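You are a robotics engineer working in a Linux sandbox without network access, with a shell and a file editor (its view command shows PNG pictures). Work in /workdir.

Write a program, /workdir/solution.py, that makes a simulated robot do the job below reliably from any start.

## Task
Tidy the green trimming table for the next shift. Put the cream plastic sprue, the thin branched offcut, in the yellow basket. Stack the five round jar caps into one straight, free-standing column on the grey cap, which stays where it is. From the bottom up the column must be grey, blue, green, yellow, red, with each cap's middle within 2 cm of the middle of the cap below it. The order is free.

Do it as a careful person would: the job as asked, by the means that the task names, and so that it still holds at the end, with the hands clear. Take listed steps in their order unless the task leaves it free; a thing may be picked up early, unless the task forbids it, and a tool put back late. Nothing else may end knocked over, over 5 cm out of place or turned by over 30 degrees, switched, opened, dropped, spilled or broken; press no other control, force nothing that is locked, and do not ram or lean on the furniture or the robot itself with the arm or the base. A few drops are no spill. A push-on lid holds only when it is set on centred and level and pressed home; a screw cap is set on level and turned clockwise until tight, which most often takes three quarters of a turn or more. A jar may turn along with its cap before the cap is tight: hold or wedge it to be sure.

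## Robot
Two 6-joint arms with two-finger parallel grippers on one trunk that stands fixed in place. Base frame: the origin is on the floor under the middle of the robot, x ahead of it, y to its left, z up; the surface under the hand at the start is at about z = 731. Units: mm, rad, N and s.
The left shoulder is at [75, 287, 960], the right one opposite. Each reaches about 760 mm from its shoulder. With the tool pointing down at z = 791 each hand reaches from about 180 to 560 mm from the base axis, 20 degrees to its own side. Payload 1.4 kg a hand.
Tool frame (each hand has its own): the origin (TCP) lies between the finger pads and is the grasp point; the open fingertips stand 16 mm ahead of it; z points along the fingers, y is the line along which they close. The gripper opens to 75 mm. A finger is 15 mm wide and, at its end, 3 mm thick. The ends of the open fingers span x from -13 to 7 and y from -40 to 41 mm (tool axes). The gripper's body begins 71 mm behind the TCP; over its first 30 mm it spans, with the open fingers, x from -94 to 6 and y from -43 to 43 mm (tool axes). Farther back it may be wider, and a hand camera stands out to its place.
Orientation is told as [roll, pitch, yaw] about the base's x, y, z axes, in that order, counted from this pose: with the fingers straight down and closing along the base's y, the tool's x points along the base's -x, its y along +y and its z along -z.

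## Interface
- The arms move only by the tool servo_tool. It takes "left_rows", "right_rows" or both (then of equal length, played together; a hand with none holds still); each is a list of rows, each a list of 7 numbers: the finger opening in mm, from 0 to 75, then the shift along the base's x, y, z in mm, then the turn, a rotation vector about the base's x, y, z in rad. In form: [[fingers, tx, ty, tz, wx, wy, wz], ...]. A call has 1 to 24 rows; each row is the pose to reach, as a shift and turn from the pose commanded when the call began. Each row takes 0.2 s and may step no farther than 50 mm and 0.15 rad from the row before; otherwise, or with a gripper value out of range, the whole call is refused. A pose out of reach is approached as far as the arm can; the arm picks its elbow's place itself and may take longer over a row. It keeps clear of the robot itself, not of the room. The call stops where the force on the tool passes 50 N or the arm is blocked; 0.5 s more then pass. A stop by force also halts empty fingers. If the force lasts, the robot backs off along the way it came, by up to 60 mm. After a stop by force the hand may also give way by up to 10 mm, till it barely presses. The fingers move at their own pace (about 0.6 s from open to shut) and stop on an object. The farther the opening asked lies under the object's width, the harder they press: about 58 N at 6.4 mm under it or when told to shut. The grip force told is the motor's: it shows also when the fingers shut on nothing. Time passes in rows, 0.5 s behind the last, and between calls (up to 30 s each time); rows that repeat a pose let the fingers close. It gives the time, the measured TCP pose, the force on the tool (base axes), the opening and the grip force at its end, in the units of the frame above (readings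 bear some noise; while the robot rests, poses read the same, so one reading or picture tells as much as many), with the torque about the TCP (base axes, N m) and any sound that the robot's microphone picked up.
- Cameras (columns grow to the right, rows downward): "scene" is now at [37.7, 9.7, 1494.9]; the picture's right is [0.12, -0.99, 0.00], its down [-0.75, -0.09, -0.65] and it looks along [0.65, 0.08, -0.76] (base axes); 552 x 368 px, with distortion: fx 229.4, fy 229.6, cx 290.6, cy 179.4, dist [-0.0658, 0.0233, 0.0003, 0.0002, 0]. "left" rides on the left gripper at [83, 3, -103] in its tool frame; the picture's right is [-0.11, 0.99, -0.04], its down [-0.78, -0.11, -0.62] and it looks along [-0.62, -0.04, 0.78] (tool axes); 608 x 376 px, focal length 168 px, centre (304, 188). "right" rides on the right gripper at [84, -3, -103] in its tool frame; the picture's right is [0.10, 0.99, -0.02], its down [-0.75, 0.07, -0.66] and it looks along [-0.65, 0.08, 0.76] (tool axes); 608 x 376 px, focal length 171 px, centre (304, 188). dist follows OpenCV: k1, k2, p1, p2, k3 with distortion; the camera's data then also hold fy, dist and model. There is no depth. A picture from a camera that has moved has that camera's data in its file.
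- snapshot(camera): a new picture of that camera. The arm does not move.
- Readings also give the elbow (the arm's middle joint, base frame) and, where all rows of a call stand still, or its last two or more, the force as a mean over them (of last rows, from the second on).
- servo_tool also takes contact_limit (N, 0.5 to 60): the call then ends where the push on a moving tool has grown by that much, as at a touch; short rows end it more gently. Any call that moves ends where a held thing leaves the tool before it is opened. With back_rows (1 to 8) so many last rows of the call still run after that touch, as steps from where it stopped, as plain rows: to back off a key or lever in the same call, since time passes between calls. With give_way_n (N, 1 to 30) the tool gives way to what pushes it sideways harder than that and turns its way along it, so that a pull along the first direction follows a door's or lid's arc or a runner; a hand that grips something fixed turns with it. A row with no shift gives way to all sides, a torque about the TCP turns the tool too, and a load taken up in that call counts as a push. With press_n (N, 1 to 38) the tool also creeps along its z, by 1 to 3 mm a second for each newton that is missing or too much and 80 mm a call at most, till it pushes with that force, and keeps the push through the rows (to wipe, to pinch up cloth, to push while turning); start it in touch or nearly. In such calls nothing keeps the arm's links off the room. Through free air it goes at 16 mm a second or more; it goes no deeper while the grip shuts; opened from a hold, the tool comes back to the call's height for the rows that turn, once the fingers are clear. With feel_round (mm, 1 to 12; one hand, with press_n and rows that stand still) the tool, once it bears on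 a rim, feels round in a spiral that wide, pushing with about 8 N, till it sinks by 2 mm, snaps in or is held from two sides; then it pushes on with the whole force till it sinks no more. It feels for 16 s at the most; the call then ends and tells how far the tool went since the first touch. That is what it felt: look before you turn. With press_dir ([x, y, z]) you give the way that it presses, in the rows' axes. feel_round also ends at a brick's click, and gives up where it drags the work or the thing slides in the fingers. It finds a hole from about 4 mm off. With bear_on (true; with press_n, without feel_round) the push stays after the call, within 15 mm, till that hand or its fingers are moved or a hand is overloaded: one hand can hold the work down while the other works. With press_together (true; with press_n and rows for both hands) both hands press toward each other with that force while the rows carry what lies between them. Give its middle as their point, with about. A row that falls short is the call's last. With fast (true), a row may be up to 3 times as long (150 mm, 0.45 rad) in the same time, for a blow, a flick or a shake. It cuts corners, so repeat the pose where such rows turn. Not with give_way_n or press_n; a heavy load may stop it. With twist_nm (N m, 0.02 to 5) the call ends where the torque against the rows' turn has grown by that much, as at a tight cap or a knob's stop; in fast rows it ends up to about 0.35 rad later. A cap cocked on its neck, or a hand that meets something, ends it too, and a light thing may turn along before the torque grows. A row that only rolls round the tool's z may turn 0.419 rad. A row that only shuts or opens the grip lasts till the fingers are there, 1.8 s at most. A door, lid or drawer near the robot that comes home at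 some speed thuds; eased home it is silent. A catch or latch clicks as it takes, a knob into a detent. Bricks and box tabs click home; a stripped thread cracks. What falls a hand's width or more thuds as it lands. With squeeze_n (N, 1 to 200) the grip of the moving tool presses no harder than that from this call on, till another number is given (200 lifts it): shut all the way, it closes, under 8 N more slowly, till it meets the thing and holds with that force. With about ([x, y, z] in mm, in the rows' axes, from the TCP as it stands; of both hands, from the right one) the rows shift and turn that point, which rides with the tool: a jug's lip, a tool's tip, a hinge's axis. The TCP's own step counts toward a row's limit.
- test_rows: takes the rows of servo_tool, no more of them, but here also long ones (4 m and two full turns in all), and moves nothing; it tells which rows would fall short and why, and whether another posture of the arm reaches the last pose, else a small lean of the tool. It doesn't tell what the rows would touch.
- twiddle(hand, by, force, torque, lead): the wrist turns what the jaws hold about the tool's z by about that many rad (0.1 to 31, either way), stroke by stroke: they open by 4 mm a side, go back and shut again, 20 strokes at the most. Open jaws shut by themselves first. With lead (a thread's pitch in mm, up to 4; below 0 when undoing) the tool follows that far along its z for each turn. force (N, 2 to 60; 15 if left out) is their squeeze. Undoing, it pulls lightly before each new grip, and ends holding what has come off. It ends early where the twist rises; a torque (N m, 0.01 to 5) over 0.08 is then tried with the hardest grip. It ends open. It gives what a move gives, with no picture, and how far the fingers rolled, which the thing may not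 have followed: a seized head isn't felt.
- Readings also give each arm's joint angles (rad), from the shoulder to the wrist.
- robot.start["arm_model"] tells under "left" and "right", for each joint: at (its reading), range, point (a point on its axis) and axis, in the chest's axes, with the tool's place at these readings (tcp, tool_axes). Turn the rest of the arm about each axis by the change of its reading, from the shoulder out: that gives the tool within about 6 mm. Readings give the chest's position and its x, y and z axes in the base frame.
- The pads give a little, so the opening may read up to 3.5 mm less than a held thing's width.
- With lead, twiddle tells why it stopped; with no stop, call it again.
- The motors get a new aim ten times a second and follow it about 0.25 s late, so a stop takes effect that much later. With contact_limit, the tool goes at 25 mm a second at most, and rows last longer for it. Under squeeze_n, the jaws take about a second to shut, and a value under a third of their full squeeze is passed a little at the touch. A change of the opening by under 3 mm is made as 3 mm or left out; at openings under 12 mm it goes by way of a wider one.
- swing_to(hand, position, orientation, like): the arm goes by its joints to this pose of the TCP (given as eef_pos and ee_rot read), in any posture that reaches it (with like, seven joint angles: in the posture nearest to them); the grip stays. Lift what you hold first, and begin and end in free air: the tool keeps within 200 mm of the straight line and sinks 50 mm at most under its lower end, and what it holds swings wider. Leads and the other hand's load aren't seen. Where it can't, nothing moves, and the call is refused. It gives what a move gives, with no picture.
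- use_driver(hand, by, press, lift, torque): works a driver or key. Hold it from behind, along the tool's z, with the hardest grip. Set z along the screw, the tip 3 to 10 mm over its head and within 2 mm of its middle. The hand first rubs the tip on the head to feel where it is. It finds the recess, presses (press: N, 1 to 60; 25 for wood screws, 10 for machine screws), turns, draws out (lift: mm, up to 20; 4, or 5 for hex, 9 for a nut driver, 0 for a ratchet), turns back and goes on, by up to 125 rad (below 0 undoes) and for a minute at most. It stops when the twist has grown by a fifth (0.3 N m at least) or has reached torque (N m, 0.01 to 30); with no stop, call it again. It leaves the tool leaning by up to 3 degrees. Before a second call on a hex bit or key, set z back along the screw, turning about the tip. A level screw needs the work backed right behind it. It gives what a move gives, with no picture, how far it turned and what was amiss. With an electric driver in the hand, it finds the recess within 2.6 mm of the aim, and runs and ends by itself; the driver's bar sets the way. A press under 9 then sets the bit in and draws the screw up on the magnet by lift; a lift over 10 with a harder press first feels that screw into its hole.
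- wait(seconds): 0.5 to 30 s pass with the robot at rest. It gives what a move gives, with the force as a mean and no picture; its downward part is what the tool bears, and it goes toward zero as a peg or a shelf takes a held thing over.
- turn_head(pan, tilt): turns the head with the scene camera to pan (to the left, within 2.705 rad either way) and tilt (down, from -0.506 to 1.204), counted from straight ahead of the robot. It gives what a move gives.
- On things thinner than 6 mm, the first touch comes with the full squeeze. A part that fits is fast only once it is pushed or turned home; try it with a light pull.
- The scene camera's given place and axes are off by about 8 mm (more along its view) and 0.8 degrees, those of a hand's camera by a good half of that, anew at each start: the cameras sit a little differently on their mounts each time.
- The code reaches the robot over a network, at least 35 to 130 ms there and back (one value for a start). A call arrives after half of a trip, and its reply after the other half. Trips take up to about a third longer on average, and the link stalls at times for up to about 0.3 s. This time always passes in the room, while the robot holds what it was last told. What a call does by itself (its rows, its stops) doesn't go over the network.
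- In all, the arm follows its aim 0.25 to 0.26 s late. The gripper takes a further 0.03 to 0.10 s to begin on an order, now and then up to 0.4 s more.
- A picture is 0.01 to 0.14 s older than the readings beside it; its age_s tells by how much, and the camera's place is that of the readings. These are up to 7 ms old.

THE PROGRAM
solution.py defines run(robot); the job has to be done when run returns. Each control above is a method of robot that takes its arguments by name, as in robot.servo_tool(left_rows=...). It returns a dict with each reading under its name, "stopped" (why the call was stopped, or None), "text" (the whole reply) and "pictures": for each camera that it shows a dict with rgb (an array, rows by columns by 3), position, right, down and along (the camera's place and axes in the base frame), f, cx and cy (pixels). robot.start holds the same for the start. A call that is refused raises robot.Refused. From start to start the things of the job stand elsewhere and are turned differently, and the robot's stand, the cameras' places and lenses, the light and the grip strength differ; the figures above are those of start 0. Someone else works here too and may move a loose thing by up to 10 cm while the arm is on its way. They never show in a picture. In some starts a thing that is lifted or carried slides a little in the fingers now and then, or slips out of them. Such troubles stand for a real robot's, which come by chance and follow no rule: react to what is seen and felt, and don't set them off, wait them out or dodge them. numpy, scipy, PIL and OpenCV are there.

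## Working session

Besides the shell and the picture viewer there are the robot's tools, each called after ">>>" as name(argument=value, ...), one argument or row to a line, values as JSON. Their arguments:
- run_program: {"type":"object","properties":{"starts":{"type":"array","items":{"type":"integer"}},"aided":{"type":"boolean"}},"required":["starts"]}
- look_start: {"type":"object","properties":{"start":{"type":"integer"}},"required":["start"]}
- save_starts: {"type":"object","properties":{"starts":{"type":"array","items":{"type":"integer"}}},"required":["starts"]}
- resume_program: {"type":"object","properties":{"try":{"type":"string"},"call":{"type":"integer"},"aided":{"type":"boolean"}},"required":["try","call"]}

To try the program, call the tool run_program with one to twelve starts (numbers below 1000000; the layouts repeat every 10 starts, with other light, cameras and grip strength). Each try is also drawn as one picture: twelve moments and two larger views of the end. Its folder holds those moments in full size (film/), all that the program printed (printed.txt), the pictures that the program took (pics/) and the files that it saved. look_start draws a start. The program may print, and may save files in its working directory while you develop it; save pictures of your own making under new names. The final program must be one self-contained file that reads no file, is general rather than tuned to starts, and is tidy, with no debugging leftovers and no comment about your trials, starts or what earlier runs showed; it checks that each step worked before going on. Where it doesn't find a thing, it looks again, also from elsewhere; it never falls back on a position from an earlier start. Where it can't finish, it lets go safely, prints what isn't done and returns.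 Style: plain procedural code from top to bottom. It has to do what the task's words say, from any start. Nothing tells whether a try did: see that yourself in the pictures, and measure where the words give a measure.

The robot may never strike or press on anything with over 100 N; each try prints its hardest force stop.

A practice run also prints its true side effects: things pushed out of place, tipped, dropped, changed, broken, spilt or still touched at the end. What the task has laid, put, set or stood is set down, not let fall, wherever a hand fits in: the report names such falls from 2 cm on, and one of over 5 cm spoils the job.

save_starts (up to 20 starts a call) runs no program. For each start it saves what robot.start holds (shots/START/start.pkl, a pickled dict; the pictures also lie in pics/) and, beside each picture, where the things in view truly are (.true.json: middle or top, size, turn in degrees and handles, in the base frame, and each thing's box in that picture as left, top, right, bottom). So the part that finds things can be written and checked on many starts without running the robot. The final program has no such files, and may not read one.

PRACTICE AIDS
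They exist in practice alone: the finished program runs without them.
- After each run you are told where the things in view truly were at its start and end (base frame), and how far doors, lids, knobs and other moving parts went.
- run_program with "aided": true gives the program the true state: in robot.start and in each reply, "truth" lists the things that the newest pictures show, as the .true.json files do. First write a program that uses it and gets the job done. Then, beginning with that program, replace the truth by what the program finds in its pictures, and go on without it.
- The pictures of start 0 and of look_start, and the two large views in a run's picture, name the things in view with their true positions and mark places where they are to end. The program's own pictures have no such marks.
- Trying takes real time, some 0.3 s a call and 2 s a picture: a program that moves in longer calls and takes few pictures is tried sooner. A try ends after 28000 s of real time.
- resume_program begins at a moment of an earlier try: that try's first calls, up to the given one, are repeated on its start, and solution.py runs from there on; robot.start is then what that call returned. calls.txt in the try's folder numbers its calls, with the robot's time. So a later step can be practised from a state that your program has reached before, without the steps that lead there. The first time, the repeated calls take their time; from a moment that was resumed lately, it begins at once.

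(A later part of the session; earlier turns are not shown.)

```bash
cd /workdir && cmp solution.py runs/019_start1110/solution.py && echo same && cp solution.py dev/solution_019.py && sed -n '/^# Motion/,$p' solution.py
```

```text
same
# Motion

def read_pose(job, hand):
    turn = Rotation.from_euler("xyz", job.reading[hand + "_ee_rot"]).as_matrix()
    return np.array(job.reading[hand + "_eef_pos"], float), turn @ FINGERS_DOWN


def pose(job, hand):
    """The tool's place and axes, with the lean that its camera has shown."""
    place, axes = read_pose(job, hand)
    return place, axes @ job.lean[hand]


def opening(job, hand):
    return job.reading[hand + "_opening"]


def check_hold(job, hand):
    if job.load and opening(job, hand) < SHUT:
        name, job.load = job.load.name, None
        raise Setback(f"{label(name)} has slipped out of the fingers")


def path(hand, start, end, shares):
    """Places and axes between two poses, on a way that swings round the shoulder."""
    ends = np.array([start[0], end[0]])
    radius, angle, height = (np.interp(shares, [0, 1], values)
                             for values in (apart(ends, SHOULDER[hand]), bearing(hand, ends), ends[:, 2]))
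    places = SHOULDER[hand] * LEVEL + np.stack([radius * np.cos(angle), radius * np.sin(angle), height], axis=-1)
    return places, turned(np.outer(shares, turn_between(start[1], end[1]))) @ start[1]


def move(job, hand, place, axes=None, step=28.0):
    """Commands a move that begins and ends gently."""
    start = job.aim[hand]
    end = (place, start[1] if axes is None else axes @ job.lean[hand].T)
    length = 10 * np.linalg.norm(np.diff(path(hand, start, end, np.linspace(0, 1, 11))[0], axis=0), axis=-1).max()
    rows_needed = max(length / step, np.linalg.norm(turn_between(start[1], end[1])) / 0.09)
    calls = int(rows_needed / 23) + 1
    eased = np.r_[(1 - np.cos(np.linspace(0, np.pi, int(rows_needed / calls) + 2)[1:])) / 2, 1]
    for call in range(calls):
        places, turns = path(hand, start, end, (call + eased) / calls)
        fingers = np.full(len(eased), job.fingers[hand])
        rows = np.c_[fingers, places - job.aim[hand][0], turn_between(job.aim[hand][1], turns)]
        job.reading = job.robot.servo_tool(**{hand + "_rows": rows.tolist()})
        cut_short = job.reading["stopped"] or "out of reach" in job.reading["text"]
        job.aim[hand] = read_pose(job, hand) if cut_short else (places[-1], turns[-1])
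        if job.reading["stopped"]:
            raise Setback(job.reading["stopped"])
        if np.linalg.norm(job.aim[hand][0] - places[-1]) > 30:
            raise Setback(f"the {hand} hand does not reach its aim")


def rise(job, hand, height):
    move(job, hand, job.aim[hand][0] + height * UP, step=10.0)


def travel(job, hand, place, axes):
    """Moves to a pose, high enough over the things on the way to clear them though the arm sags."""
    places, turns = path(hand, (job.aim[hand][0], pose(job, hand)[1]), (place, axes), np.linspace(0, 1, 50))
    cloud, points, lift = obstacles(job, hand), hand_points(opening(job, hand), job.load), 0
    while room(cloud, places + (lift - SAG) * UP, turns, points).min() < 28:
        lift += 6
    if lift:
        rise(job, hand, lift)
        move(job, hand, place + lift * UP, axes)
    move(job, hand, place, axes)


def lower(job, hand, place):
    """Goes down onto a place in ever shorter steps; returns how far above it the tool stopped.

    The arm is soft, so a touch shows as a command that sinks while the tool does not. Friction in the joints
    does the same for a while, so the farther from the place, the more of it is needed to count as a touch.
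    """
    track = []
    for _ in range(30):
        check_hold(job, hand)
        aim, here = job.aim[hand][0], pose(job, hand)[0]
        height = here[2] - place[2]
        track.append((aim[2], height))
        pushed = max(level for level, earlier in track if earlier < height + 1.2) - aim[2]
        if height < 1.8 or pushed > min(2 * height - 4, 20) or here[2] - aim[2] > 28:
            break
        sideways = (0.7 if pushed < 2 else 0.3) * (place - here) * LEVEL
        move(job, hand, aim + sideways - np.clip(0.4 * (height - 6), 2, 15) * UP, step=6.0)
    return height


def set_fingers(job, hand, width, **squeeze):
    job.fingers[hand] = width
    job.reading = job.robot.servo_tool(**{hand + "_rows": [[width, 0, 0, 0, 0, 0, 0]] * 4}, **squeeze)


def rest(job, hand):
    """Takes a hand out of the head camera's way, low enough to keep the arm under the table's lamp."""
    place = REST[hand] + job.table * UP
    if np.linalg.norm(job.aim[hand][0] - place) > 40:
        job.fingers[hand] = OPEN
        travel(job, hand, place, tool_axes(bearing(hand, place), 0.0))


# Looking

def hand_view(job, hand):
    """A hand's picture, corrected for the camera's seat on the gripper and for the tool's lean."""
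    picture = job.robot.snapshot(camera=hand)["pictures"][hand]
    view = make_view(picture)
    view.tcp, axes = read_pose(job, hand)
    if job.fingers[hand] == OPEN and len(job.mount[hand]) < 5:
        error = mount_error(view, view.tcp, axes)
        job.mount[hand] += [] if error is None else [error]
    seat = axes @ np.median(job.mount[hand] or [np.zeros(3)], axis=0)
    lean = axes @ job.lean[hand] @ axes.T
    return changed(view, eye=view.tcp + lean @ (view.eye - seat - view.tcp), axes=view.axes @ lean.T)


def head_view(job, pan, tilt):
    job.reading = job.robot.turn_head(pan=pan, tilt=tilt)
    picture = job.robot.snapshot(camera="scene")["pictures"]["scene"]
    return make_view(picture)


def gauged(job, thing):
    """Gives a cap the width that the fingers have felt, since a hand's camera tells its distance by that."""
    width = np.mean(job.cap_widths or CAP_WIDTH)
    return changed(thing, size=np.array([width, width, CAP_HEIGHT])) if thing.name in COLUMN else thing


def sight(job, hand, view, thing, radius, depth):
    """Measures a thing in a hand's view. Unless it plainly lies askew, a lean that it shows is the tool's."""
    calibrated = hand in job.offset
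    found = find_near(view, gauged(job, thing), radius, depth, lean=0.02 if calibrated else 0.05)
    if found is None:
        raise Setback(f"the {hand} hand does not see {label(thing.name)} where it was")
    lean = np.cross(found.axes[:, 2], UP)
    if np.linalg.norm(lean) > (0.08 if calibrated else 0.18):
        return found
    if thing.name in COLUMN:
        job.lean[hand] = job.lean[hand] @ turned(lean @ pose(job, hand)[1])
    return changed(found, place=view.tcp + turned(lean) @ (found.place - view.tcp), axes=turned(lean) @ found.axes)


def table_views(job):
    """Yields views of the whole table: first the head's, then each hand's from above."""
    for pan, tilt in HEAD_LOOKS:
        yield head_view(job, pan, tilt)
    for hand in HANDS:
        views = []
        for ahead, tilt in HAND_LOOKS:
            place = np.array([ahead, 0.45 * SHOULDER[hand][1], job.table + 180])
            move(job, hand, place, tool_axes(bearing(hand, place), tilt))
            views.append(hand_view(job, hand))
        rest(job, hand)
        for view in views:
            yield changed(view, eye=view.eye - job.offset.get(hand, 0), tcp=None)


def find_column(job, view):
    """The caps of the column. Its top is the cap whose whole face shows over the column's foot."""
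    for level, name in enumerate(COLUMN[:job.built + 1]):
        top = find_on_table(view, name, job.table + level * CAP_HEIGHT)
        if top and (level == job.built - 1 or apart(top.place, job.tops[0]) < 28):
            return {cap: changed(top, name=cap, place=top.place - (level - below) * CAP_HEIGHT * UP)
                    for below, cap in enumerate(COLUMN[:level + 1])}
    return {}


def survey(job):
    """Finds the column, the basket and the loose things, looking from elsewhere while one of them is missing."""
    job.things, job.sprue_stowed = {}, False
    for view in table_views(job):
        if "grey" not in job.things:
            column = find_column(job, view)
            job.things.update(column)
            job.built = len(column) or job.built
        for name in (*COLUMN[job.built:], "sprue"):
            taken = [job.things[cap].place for cap in COLUMN if cap in job.things]
            thing = job.things.get(name) or find_on_table(view, name, job.table, taken)
            if thing:
                job.things[name] = thing
        basket = find_on_table(view, "basket", job.table)
        if basket:
            job.things.setdefault("basket", basket)
            job.sprue_stowed = "sprue" not in job.things and (job.sprue_stowed or holds_sprue(view, basket))
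        job.first_places = {name: thing.place for name, thing in job.things.items()} | job.first_places
        if len(job.things) + job.sprue_stowed >= len(USUAL_SIZE):
            return


def calibrate(job, hand):
    """Looks at a cap from ever closer, to learn the table's height and how this hand's readings are off."""
    caps = [job.things[name] for name in COLUMN[job.built:] if name in job.things]
    cap = before = min(caps or [surveyed(job, COLUMN[job.built - 1])],
                       key=lambda cap: abs(apart(cap.place, SHOULDER[hand]) - 500) + 200 * (cap.name == "green"))
    for distance, radius, depth in ((120, 85, 70), (50, 20, 20), (15, 8, 8)):
        axes = best_grip(job, hand, cap, BEST_TILT)
        if axes is None:
            break
        place = cap.place + 50 * UP - distance * axes[:, 2]
        while room(obstacles(job, hand, [cap.name]), place - cap.place + before.place, axes, hand_points(OPEN)) < 20:
            place = place + 5 * UP
        move(job, hand, place, axes)
        cap = sight(job, hand, hand_view(job, hand), cap, radius, depth)
    if not job.offset:
        job.table += cap.place[2] - before.place[2]
    rise(job, hand, 70)
    rest(job, hand)
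    survey(job)
    after = surveyed(job, cap.name)
    if apart(after.place, before.place) > 10 + abs(after.place[2] - before.place[2]):
        raise Setback(f"{label(cap.name)} has been moved")
    job.offset[hand] = cap.place - after.place


# Handling

def in_tool_axes(job, hand, thing):
    place, axes = pose(job, hand)
    return changed(thing, place=(thing.place - place) @ axes, axes=axes.T @ thing.axes)


def measure_load(job, hand, view):
    """Finds how the held thing now sits in the fingers."""
    check_hold(job, hand)
    place, axes = pose(job, hand)
    guess = changed(job.load, place=place + axes @ job.load.place, axes=axes @ job.load.axes)
    found = find_near(view, gauged(job, guess), 10, 8, lean=0.05)
    if found:
        job.load = in_tool_axes(job, hand, found)


def approach(job, hand, name, axes):
    """Brings the hand over a surveyed thing and returns that thing as measured from there."""
    thing = expected(job, hand, name)
    travel(job, hand, hover_point(thing, axes), axes)
    thing = sight(job, hand, hand_view(job, hand), thing, 30, 16)
    move(job, hand, grip_point(thing, axes) + 28 * UP - 14 * axes[:, 2], axes)
    return sight(job, hand, hand_view(job, hand), thing, 10, 8)


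def pick_up(job, hand, thing):
    grip, axes = grip_of(thing), pose(job, hand)[1]
    set_fingers(job, hand, grip.opening)
    if lower(job, hand, grip_point(thing, axes)) > 7:
        raise Setback(f"something is in the way at {label(thing.name)}")
    set_fingers(job, hand, 0.0, squeeze_n=grip.force)
    if not grip.widths[0] < opening(job, hand) < grip.widths[1]:
        set_fingers(job, hand, grip.opening)
        raise Setback(f"the fingers have missed {label(thing.name)}")
    if thing.name in COLUMN:
        job.cap_widths.append(opening(job, hand) + PAD_GIVE)
    job.load = in_tool_axes(job, hand, thing)
    job.load.place[1] = 0
    job.things.pop(thing.name, None)
    rise(job, hand, 32)
    check_hold(job, hand)


def let_go(job, hand, height):
    set_fingers(job, hand, grip_of(job.load).release)
    job.load = None
    rise(job, hand, height)


def set_down(job, hand, spot, axes):
    """Sets the held thing on a spot of the table."""
    place = spot - axes @ job.load.place
    travel(job, hand, place + 35 * UP, axes)
    lower(job, hand, place - 6 * UP)
    let_go(job, hand, 50)


def set_on_column(job, hand, base, axes):
    """Sets the held cap on the column's top cap; returns both as they were then seen."""
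    def seat():
        return base.place + CAP_HEIGHT * UP - axes @ job.load.place

    stand_off = 48 * UP + 10 * unit(-axes[:, 0] * LEVEL)
    travel(job, hand, seat() + stand_off + 8 * UP, axes)
    check_hold(job, hand)
    base = sight(job, hand, hand_view(job, hand), base, 25, 12)
    move(job, hand, seat() + stand_off, axes)
    view = hand_view(job, hand)
    measure_load(job, hand, view)
    base = sight(job, hand, view, base, 8, 4)
    cap = changed(job.load, place=base.place + CAP_HEIGHT * UP, axes=np.eye(3))
    if lower(job, hand, seat() - 1.5 * UP) > 11:
        raise Setback("something is in the way at the column")
    let_go(job, hand, 45)
    job.things[cap.name] = changed(cap, place=cap.place - job.offset[hand])
    return base, sight(job, hand, hand_view(job, hand), cap, 20, 4)


def set_in_basket(job, hand, tilt):
    """Measures the basket from its near side and sets the held sprue down in it."""
    basket = expected(job, hand, "basket")
    lookout = basket.place + 120 * unit((SHOULDER[hand] - basket.place) * LEVEL) + (basket.size[2] + 75) * UP
    travel(job, hand, lookout, tool_axes(bearing(hand, lookout), tilt - 0.05))
    view = hand_view(job, hand)
    measure_load(job, hand, view)
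    basket = sight(job, hand, view, basket, 30, 16)
    job.things["basket"] = changed(basket, place=basket.place - job.offset[hand])
    place, axes = plan_drop(job, hand, job.load, basket)
    travel(job, hand, place + (basket.size[2] + 20) * UP, axes)
    if lower(job, hand, place) > 15:
        raise Setback("something is in the way at the basket")
    let_go(job, hand, 90)


def clear_hands(job):
    """Leaves both hands empty and at rest; a thing that is still held is set down on its safe spot."""
    for hand in HANDS:
        if job.aim[hand][0][2] < job.table + 100:
            rise(job, hand, 50)
    if job.load:
        hand, spot, axes = job.safe_spot
        set_fingers(job, hand, 0.0)
        if opening(job, hand) > SHUT:
            set_down(job, hand, spot, axes)
        job.load = None
    for hand in HANDS:
        rest(job, hand)


# The job

def put_aside(job, name):
    """Moves a thing to a free spot that both hands reach."""
    plan = plan_carry(job, name, free_spots(job, name))
    if plan is None:
        raise Setback(f"{label(name)} is out of reach")
    if plan.hand not in job.offset:
        calibrate(job, plan.hand)
        return
    job.safe_spot = (plan.hand, plan.goal, plan.put)
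    pick_up(job, plan.hand, approach(job, plan.hand, name, plan.pick))
    if name in COLUMN[:job.built]:
        job.built -= 1
    set_down(job, *job.safe_spot)


def stack_cap(job, name, top):
    """Puts a cap on the column, and seats it anew while it is off the middle."""
    plan = plan_carry(job, name, top.place[None] + CAP_HEIGHT * UP)
    if plan is None:
        put_aside(job, name)
        return
    hand = plan.hand
    if hand not in job.offset:
        calibrate(job, hand)
        return
    cap, base = approach(job, hand, name, plan.pick), expected(job, hand, top.name)
    job.safe_spot = (hand, cap.place, plan.pick)
    for tolerance in (8, 10, 12):
        pick_up(job, hand, cap)
        base, cap = set_on_column(job, hand, base, plan.put)
        if apart(cap.place, base.place) < tolerance:
            job.built = job.centred = job.built + 1
            return


def column_step(job):
    """Adds a cap to the column, or takes off one that does not sit well; True once the column stands complete."""
    top = surveyed(job, COLUMN[job.built - 1])
    job.centred = min(job.centred, job.built)
    job.tops[job.built - 1:] = [top.place]
    if job.built > 1 and (job.centred < job.built or apart(*job.tops[-2:]) > 11):
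        put_aside(job, top.name)
    elif job.built < len(COLUMN):
        stack_cap(job, COLUMN[job.built], top)
    else:
        return True
    return False


def sprue_step(job):
    """Takes the sprue to the basket, or first to where the hand nearer the basket reaches it; True once it is in."""
    if job.sprue_stowed and "sprue" not in job.things:
        return True
    to_basket = {hand: apart(expected(job, hand, "basket").place, SHOULDER[hand]) - 45 for hand in HANDS}
    far = {hand: max(to_basket[hand], apart(expected(job, hand, "sprue").place, SHOULDER[hand]) + 20) for hand in HANDS}
    hand = min(HANDS, key=far.get)
    tilt = np.interp(far[hand], [480, 650], np.radians([25, 50]))
    axes = best_grip(job, hand, expected(job, hand, "sprue"), tilt)
    if hand not in job.offset:
        calibrate(job, hand)
    elif axes is None or far[hand] > max(700, min(to_basket.values())):
        put_aside(job, "sprue")
    else:
        sprue = approach(job, hand, "sprue", axes)
        job.safe_spot = (hand, sprue.place, axes)
        pick_up(job, hand, sprue)
        set_in_basket(job, hand, tilt)
    return False


def persist(job, step, rounds):
    """Looks at the table and takes a step, again and again, till the step finds its part of the job done."""
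    setbacks_in_a_row = 0
    for _ in range(rounds):
        try:
            clear_hands(job)
            survey(job)
            if step(job):
                return True
            setbacks_in_a_row = 0
        except (Setback, job.robot.Refused) as setback:
            print(f"Looking again: {setback}")
            setbacks_in_a_row += 1
            if setbacks_in_a_row > 5:
                break
            if setbacks_in_a_row >= 3 and not job.load:
                job.offset, job.lean = {}, dict.fromkeys(HANDS, np.eye(3))
    return False


def run(robot):
    job = SimpleNamespace(
        robot=robot,
        reading=robot.start,
        fingers=dict.fromkeys(HANDS, OPEN),    # the commanded openings
        aim={},                                # the commanded poses
        lean=dict.fromkeys(HANDS, np.eye(3)),  # how each tool is turned from its reading
        mount={hand: [] for hand in HANDS},    # measurements of how each camera sits on its gripper
        offset={},                             # from places as the head sees them to places as each hand does
        table=735.0,                           # the table's height, a guess till a hand has measured it
        cap_widths=[],                         # as felt by the fingers
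        things={},                             # what the last survey found
        first_places={},                       # where the things were first seen
        sprue_stowed=False,
        tops=[np.zeros(3)],                    # where each cap of the column was last seen as its top
        built=1,                               # the number of caps in the column
        centred=1,                             # how many of them a hand has seen to be centred
        load=None,                             # the held thing, in tool axes
        safe_spot=None)                        # the hand, spot and axes for setting it down after a setback
    job.aim = {hand: read_pose(job, hand) for hand in HANDS}
    if not persist(job, sprue_step, 10):
        print("Not done: the sprue is not in the basket.")
    if not persist(job, column_step, 24):
        print(f"Not done: only {job.centred} of the {len(COLUMN)} caps are stacked.")
    try:
        clear_hands(job)
    except (Setback, robot.Refused) as setback:
        print(f"Not done: the hands are not clear, since {setback}.")
```

View /workdir/runs/019_start3332/film.png

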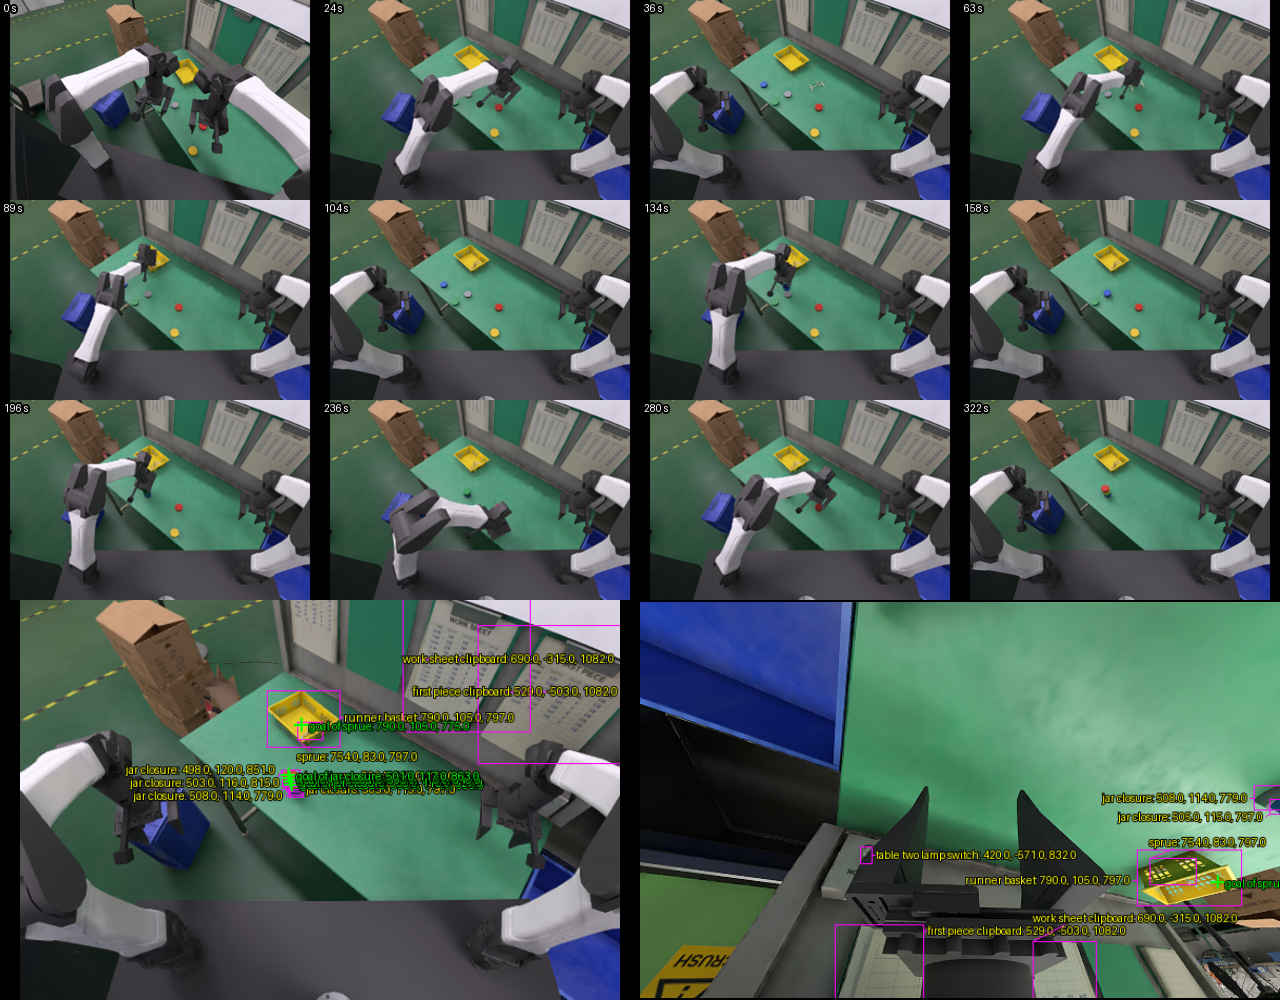

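```bash
cd /workdir && cmp solution.py dev/solution_019.py && echo same && wc -l solution.py && grep -nE "open\(|truth|imwrite|\.save\(|pickle|DEBUG" solution.py; python3 -c "import ast;ast.parse(open('/workdir/solution.py').read());print('parses')"
```

```text
same
948 solution.py
parses
```

>>> run_program(
  starts=[20480,31571,42662,53753,64844,75935,86026,97117,108208,119399],
  aided=false,
)

```text
start 20480: the program ran to its end; ended at 333 s after 220 calls; force stops 0; side effects: none; picture: runs/020_start20480/film.png
truly, at the start (base frame, mm): sprue middle [558.0, -78.0, 754.0], turned 54.0 degrees; runner basket middle [734.0, 93.0, 760.0], turned -153.0 degrees; jar closure middle [644.0, 265.0, 739.0], turned -88.0 degrees; jar closure middle [485.0, 84.0, 739.0], turned 20.0 degrees; jar closure middle [404.0, -54.0, 739.0], turned 145.0 degrees; jar closure middle [294.0, -106.0, 739.0], turned 61.0 degrees; jar closure middle [408.0, -180.0, 739.0], turned -119.0 degrees
truly, at the end (base frame, mm): sprue middle [707.0, 82.0, 756.0], turned 83.0 degrees; runner basket middle [734.0, 93.0, 760.0], turned -153.0 degrees; jar closure middle [484.0, 82.0, 757.0], turned -111.0 degrees; jar closure middle [485.0, 84.0, 739.0], turned 20.0 degrees; jar closure middle [485.0, 84.0, 774.0], turned 165.0 degrees; jar closure middle [486.0, 86.0, 791.0], turned 93.0 degrees; jar closure middle [485.0, 88.0, 809.0], turned -92.0 degrees; table two lamp switch middle [392.0, -631.0, 790.0], turned to 0.0 degrees (shut 0.0, open 90.0); first piece clipboard middle [509.0, -571.0, 1031.0], turned -134.0 degrees; work sheet clipboard middle [685.0, -388.0, 1031.0], turned -134.0 degrees
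truly, parts that move: table two lamp switch turns from 0 (shut) to 90 (open) degrees: 0 at the start, 0 to 0 on the way, 0 at the end

start 31571: the program ran to its end; ended at 358 s after 231 calls; force stops 0; side effects: none; picture: runs/020_start31571/film.png
truly, at the start (base frame, mm): sprue middle [523.0, -43.0, 745.0], turned 58.0 degrees; runner basket middle [749.0, 110.0, 749.0], turned 110.0 degrees; jar closure middle [533.0, 204.0, 729.0], turned 27.0 degrees; jar closure middle [539.0, 65.0, 729.0], turned -7.0 degrees; jar closure middle [419.0, -35.0, 729.0], turned 4.0 degrees; jar closure middle [358.0, -92.0, 729.0], turned -110.0 degrees; jar closure middle [343.0, -207.0, 729.0], turned -59.0 degrees; work sheet clipboard middle [666.0, -370.0, 1018.0], turned -133.0 degrees
truly, at the end (base frame, mm): sprue middle [742.0, 133.0, 748.0], turned 93.0 degrees; runner basket middle [749.0, 110.0, 749.0], turned 110.0 degrees; jar closure middle [537.0, 66.0, 746.0], turned 21.0 degrees; jar closure middle [539.0, 65.0, 729.0], turned -7.0 degrees; jar closure middle [539.0, 67.0, 763.0], turned 20.0 degrees; jar closure middle [539.0, 69.0, 780.0], turned -84.0 degrees; jar closure middle [536.0, 72.0, 797.0], turned -25.0 degrees; table two lamp switch middle [379.0, -618.0, 779.0], turned to 0.0 degrees (shut 0.0, open 90.0); first piece clipboard middle [495.0, -555.0, 1018.0], turned -133.0 degrees; work sheet clipboard middle [666.0, -370.0, 1018.0], turned -133.0 degrees
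truly, parts that move: table two lamp switch turns from 0 (shut) to 90 (open) degrees: 0 at the start, 0 to 0 on the way, 0 at the end
Looking again: the left hand does not see the blue cap where it was

start 42662: the program ran to its end; ended at 341 s after 225 calls; force stops 0; side effects: none; picture: runs/020_start42662/film.png
truly, at the start (base frame, mm): sprue middle [579.0, -69.0, 794.0], turned -68.0 degrees; runner basket middle [791.0, 105.0, 797.0], turned 40.0 degrees; jar closure middle [508.0, 114.0, 779.0], turned 110.0 degrees; jar closure middle [453.0, 185.0, 779.0], turned -64.0 degrees; jar closure middle [267.0, -41.0, 779.0], turned -37.0 degrees; jar closure middle [417.0, -70.0, 779.0], turned 158.0 degrees
truly, at the end (base frame, mm): sprue middle [754.0, 81.0, 797.0], turned -50.0 degrees; runner basket middle [791.0, 105.0, 797.0], turned 40.0 degrees; jar closure middle [508.0, 113.0, 797.0], turned 175.0 degrees; jar closure middle [508.0, 114.0, 779.0], turned 110.0 degrees; jar closure middle [506.0, 114.0, 815.0], turned -71.0 degrees; jar closure middle [505.0, 115.0, 833.0], turned 14.0 degrees; jar closure middle [502.0, 117.0, 851.0], turned 173.0 degrees; first piece clipboard middle [529.0, -503.0, 1082.0], turned -131.0 degrees; work sheet clipboard middle [690.0, -315.0, 1082.0], turned -131.0 degrees
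truly, parts that move: table two lamp switch turns from 0 (shut) to 90 (open) degrees: 0 at the start, 0 to 0 on the way, 0 at the end

start 53753: the program ran to its end; ended at 355 s after 235 calls; force stops 0; side effects: none; picture: runs/020_start53753/film.png
truly, at the start (base frame, mm): sprue middle [474.0, -56.0, 744.0], turned 61.0 degrees; runner basket middle [695.0, -11.0, 751.0], turned -33.0 degrees; jar closure middle [542.0, 157.0, 731.0], turned 75.0 degrees; jar closure middle [487.0, 95.0, 731.0], turned 72.0 degrees; jar closure middle [358.0, -21.0, 731.0], turned 161.0 degrees; jar closure middle [346.0, -96.0, 731.0], turned -21.0 degrees; jar closure middle [441.0, -209.0, 731.0], turned -49.0 degrees; work sheet clipboard middle [707.0, -382.0, 1018.0], turned -129.0 degrees; first piece clipboard middle [550.0, -577.0, 1018.0], turned -129.0 degrees
truly, at the end (base frame, mm): sprue middle [646.0, 0.0, 747.0], turned 54.0 degrees; runner basket middle [695.0, -11.0, 751.0], turned -33.0 degrees; jar closure middle [491.0, 97.0, 748.0], turned 67.0 degrees; jar closure middle [487.0, 95.0, 731.0], turned 72.0 degrees; jar closure middle [490.0, 99.0, 765.0], turned -176.0 degrees; jar closure middle [489.0, 100.0, 782.0], turned 8.0 degrees; jar closure middle [488.0, 100.0, 799.0], turned -20.0 degrees; table two lamp switch middle [441.0, -647.0, 781.0], turned to 0.0 degrees (shut 0.0, open 90.0); first piece clipboard middle [550.0, -577.0, 1018.0], turned -129.0 degrees; work sheet clipboard middle [707.0, -382.0, 1018.0], turned -129.0 degrees
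truly, parts that move: table two lamp switch turns from 0 (shut) to 90 (open) degrees: 0 at the start, 0 to 0 on the way, 0 at the end

start 64844: the program ran to its end; ended at 371 s after 232 calls; force stops 0; side effects: none; picture: runs/020_start64844/film.png
truly, at the start (base frame, mm): sprue middle [482.0, -199.0, 756.0], turned -84.0 degrees; runner basket middle [775.0, 137.0, 761.0], turned 20.0 degrees; jar closure middle [484.0, 189.0, 742.0], turned -70.0 degrees; jar closure middle [585.0, 90.0, 742.0], turned 147.0 degrees; jar closure middle [474.0, 40.0, 742.0], turned -143.0 degrees; jar closure middle [334.0, -23.0, 742.0], turned 116.0 degrees; jar closure middle [376.0, -99.0, 742.0], turned 53.0 degrees; table two lamp switch middle [426.0, -613.0, 792.0], turned to 0.0 degrees (shut 0.0, open 90.0); first piece clipboard middle [538.0, -546.0, 1030.0], turned -131.0 degrees
truly, at the end (base frame, mm): sprue middle [758.0, 140.0, 759.0], turned -31.0 degrees; runner basket middle [775.0, 137.0, 761.0], turned 20.0 degrees; jar closure middle [586.0, 90.0, 759.0], turned -34.0 degrees; jar closure middle [586.0, 90.0, 742.0], turned 148.0 degrees; jar closure middle [586.0, 92.0, 776.0], turned -133.0 degrees; jar closure middle [587.0, 90.0, 793.0], turned 144.0 degrees; jar closure middle [584.0, 90.0, 810.0], turned 83.0 degrees; table two lamp switch middle [426.0, -613.0, 792.0], turned to 0.0 degrees (shut 0.0, open 90.0); first piece clipboard middle [538.0, -546.0, 1030.0], turned -131.0 degrees; work sheet clipboard middle [702.0, -356.0, 1030.0], turned -131.0 degrees
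truly, parts that move: table two lamp switch turns from 0 (shut) to 90 (open) degrees: 0 at the start, 0 to 0 on the way, 0 at the end
Looking again: the left hand does not see the blue cap where it was

start 75935: the program ran to its end; ended at 360 s after 238 calls; force stops 0; side effects: none; picture: runs/020_start75935/film.png
truly, at the start (base frame, mm): sprue middle [486.0, 7.0, 734.0], turned -91.0 degrees; runner basket middle [522.0, 247.0, 740.0], turned 45.0 degrees; jar closure middle [270.0, 1.0, 720.0], turned -175.0 degrees; jar closure middle [306.0, 86.0, 720.0], turned -26.0 degrees; jar closure middle [363.0, -24.0, 720.0], turned 37.0 degrees; jar closure middle [404.0, -253.0, 720.0], turned 112.0 degrees; jar closure middle [305.0, -122.0, 720.0], turned 2.0 degrees
truly, at the end (base frame, mm): sprue middle [544.0, 267.0, 737.0], turned -62.0 degrees; runner basket middle [522.0, 247.0, 740.0], turned 45.0 degrees; jar closure middle [309.0, 83.0, 737.0], turned 178.0 degrees; jar closure middle [307.0, 86.0, 720.0], turned -26.0 degrees; jar closure middle [309.0, 83.0, 754.0], turned 49.0 degrees; jar closure middle [310.0, 83.0, 771.0], turned 160.0 degrees; jar closure middle [310.0, 86.0, 788.0], turned 10.0 degrees

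start 86026: the program ran to its end; ended at 359 s after 241 calls; force stops 0; side effects: none; picture: runs/020_start86026/film.png
truly, at the start (base frame, mm): sprue middle [458.0, -98.0, 765.0], turned -100.0 degrees; runner basket middle [731.0, 45.0, 772.0], turned -71.0 degrees; jar closure middle [583.0, 153.0, 751.0], turned -32.0 degrees; jar closure middle [470.0, 116.0, 751.0], turned -144.0 degrees; jar closure middle [413.0, 28.0, 751.0], turned -145.0 degrees; jar closure middle [347.0, -66.0, 751.0], turned -62.0 degrees; jar closure middle [437.0, -224.0, 751.0], turned -178.0 degrees
truly, at the end (base frame, mm): sprue middle [710.0, 76.0, 768.0], turned -68.0 degrees; runner basket middle [731.0, 45.0, 772.0], turned -71.0 degrees; jar closure middle [469.0, 117.0, 768.0], turned -41.0 degrees; jar closure middle [470.0, 116.0, 751.0], turned -144.0 degrees; jar closure middle [467.0, 118.0, 786.0], turned -132.0 degrees; jar closure middle [466.0, 119.0, 804.0], turned -35.0 degrees; jar closure middle [465.0, 117.0, 822.0], turned -144.0 degrees; table two lamp switch middle [408.0, -633.0, 803.0], turned to -0.0 degrees (shut 0.0, open 90.0); first piece clipboard middle [522.0, -569.0, 1049.0], turned -132.0 degrees; work sheet clipboard middle [691.0, -385.0, 1049.0], turned -132.0 degrees
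truly, parts that move: table two lamp switch turns from 0 (shut) to 90 (open) degrees: -0 at the start, -0 to -0 on the way, -0 at the end

start 97117: the program ran to its end; ended at 355 s after 240 calls; force stops 0; side effects: none; picture: runs/020_start97117/film.png
truly, at the start (base frame, mm): sprue middle [478.0, -283.0, 754.0], turned 125.0 degrees; runner basket middle [717.0, -58.0, 758.0], turned -134.0 degrees; jar closure middle [570.0, 99.0, 740.0], turned -160.0 degrees; jar closure middle [458.0, -2.0, 740.0], turned 90.0 degrees; jar closure middle [408.0, -84.0, 740.0], turned 169.0 degrees; jar closure middle [296.0, -233.0, 740.0], turned -37.0 degrees; jar closure middle [442.0, -193.0, 740.0], turned 172.0 degrees; work sheet clipboard middle [599.0, -493.0, 1030.0], turned -141.0 degrees; first piece clipboard middle [410.0, -648.0, 1031.0], turned -141.0 degrees
truly, at the end (base frame, mm): sprue middle [693.0, -81.0, 757.0], turned 139.0 degrees; runner basket middle [717.0, -58.0, 758.0], turned -134.0 degrees; jar closure middle [458.0, -2.0, 757.0], turned -176.0 degrees; jar closure middle [458.0, -2.0, 740.0], turned 90.0 degrees; jar closure middle [457.0, -2.0, 774.0], turned -180.0 degrees; jar closure middle [457.0, -2.0, 792.0], turned -8.0 degrees; jar closure middle [457.0, -4.0, 809.0], turned -167.0 degrees; first piece clipboard middle [410.0, -648.0, 1031.0], turned -141.0 degrees; table two lamp switch middle [291.0, -693.0, 791.0], turned to 0.0 degrees (shut 0.0, open 90.0); work sheet clipboard middle [599.0, -493.0, 1030.0], turned -141.0 degrees
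truly, parts that move: table two lamp switch turns from 0 (shut) to 90 (open) degrees: 0 at the start, 0 to 0 on the way, 0 at the end

start 108208: the program ran to its end; ended at 368 s after 248 calls; force stops 0; side effects: none; picture: runs/020_start108208/film.png
truly, at the start (base frame, mm): sprue middle [564.0, -86.0, 726.0], turned 150.0 degrees; runner basket middle [692.0, 63.0, 731.0], turned 156.0 degrees; jar closure middle [501.0, 178.0, 711.0], turned 76.0 degrees; jar closure middle [478.0, 30.0, 711.0], turned -39.0 degrees; jar closure middle [364.0, 59.0, 711.0], turned 46.0 degrees; jar closure middle [315.0, -15.0, 711.0], turned 103.0 degrees; jar closure middle [408.0, -189.0, 711.0], turned -108.0 degrees; work sheet clipboard middle [648.0, -347.0, 989.0], turned -129.0 degrees
truly, at the end (base frame, mm): sprue middle [677.0, 83.0, 729.0], turned 167.0 degrees; runner basket middle [692.0, 63.0, 731.0], turned 156.0 degrees; jar closure middle [480.0, 29.0, 727.0], turned 71.0 degrees; jar closure middle [478.0, 30.0, 711.0], turned -39.0 degrees; jar closure middle [481.0, 30.0, 744.0], turned 43.0 degrees; jar closure middle [483.0, 31.0, 760.0], turned 121.0 degrees; jar closure middle [482.0, 27.0, 777.0], turned -87.0 degrees; table two lamp switch middle [387.0, -601.0, 760.0], turned to 0.0 degrees (shut 0.0, open 90.0); first piece clipboard middle [494.0, -534.0, 989.0], turned -129.0 degrees; work sheet clipboard middle [648.0, -347.0, 989.0], turned -129.0 degrees
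truly, parts that move: table two lamp switch turns from 0 (shut) to 90 (open) degrees: 0 at the start, 0 to 0 on the way, 0 at the end
Looking again: the left hand does not see the blue cap where it was

start 119399: the program ran to its end; ended at 364 s after 234 calls; force stops 0; side effects: none; picture: runs/020_start119399/film.png
truly, at the start (base frame, mm): sprue middle [583.0, -203.0, 753.0], turned 16.0 degrees; runner basket middle [709.0, -16.0, 760.0], turned 105.0 degrees; jar closure middle [565.0, 119.0, 740.0], turned 112.0 degrees; jar closure middle [422.0, 42.0, 740.0], turned 64.0 degrees; jar closure middle [422.0, -152.0, 740.0], turned 124.0 degrees; jar closure middle [402.0, -45.0, 740.0], turned 56.0 degrees; jar closure middle [266.0, -198.0, 740.0], turned 168.0 degrees; work sheet clipboard middle [584.0, -482.0, 1031.0], turned -142.0 degrees
truly, at the end (base frame, mm): sprue middle [721.0, -50.0, 756.0], turned 27.0 degrees; runner basket middle [709.0, -16.0, 760.0], turned 105.0 degrees; jar closure middle [422.0, 42.0, 757.0], turned 97.0 degrees; jar closure middle [422.0, 42.0, 740.0], turned 63.0 degrees; jar closure middle [420.0, 41.0, 774.0], turned 145.0 degrees; jar closure middle [419.0, 41.0, 791.0], turned 62.0 degrees; jar closure middle [418.0, 43.0, 809.0], turned -161.0 degrees; first piece clipboard middle [385.0, -639.0, 1031.0], turned -142.0 degrees; table two lamp switch middle [260.0, -682.0, 791.0], turned to 0.0 degrees (shut 0.0, open 90.0); work sheet clipboard middle [584.0, -482.0, 1031.0], turned -142.0 degrees
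truly, parts that move: table two lamp switch turns from 0 (shut) to 90 (open) degrees: 0 at the start, 0 to 0 on the way, 0 at the end
```

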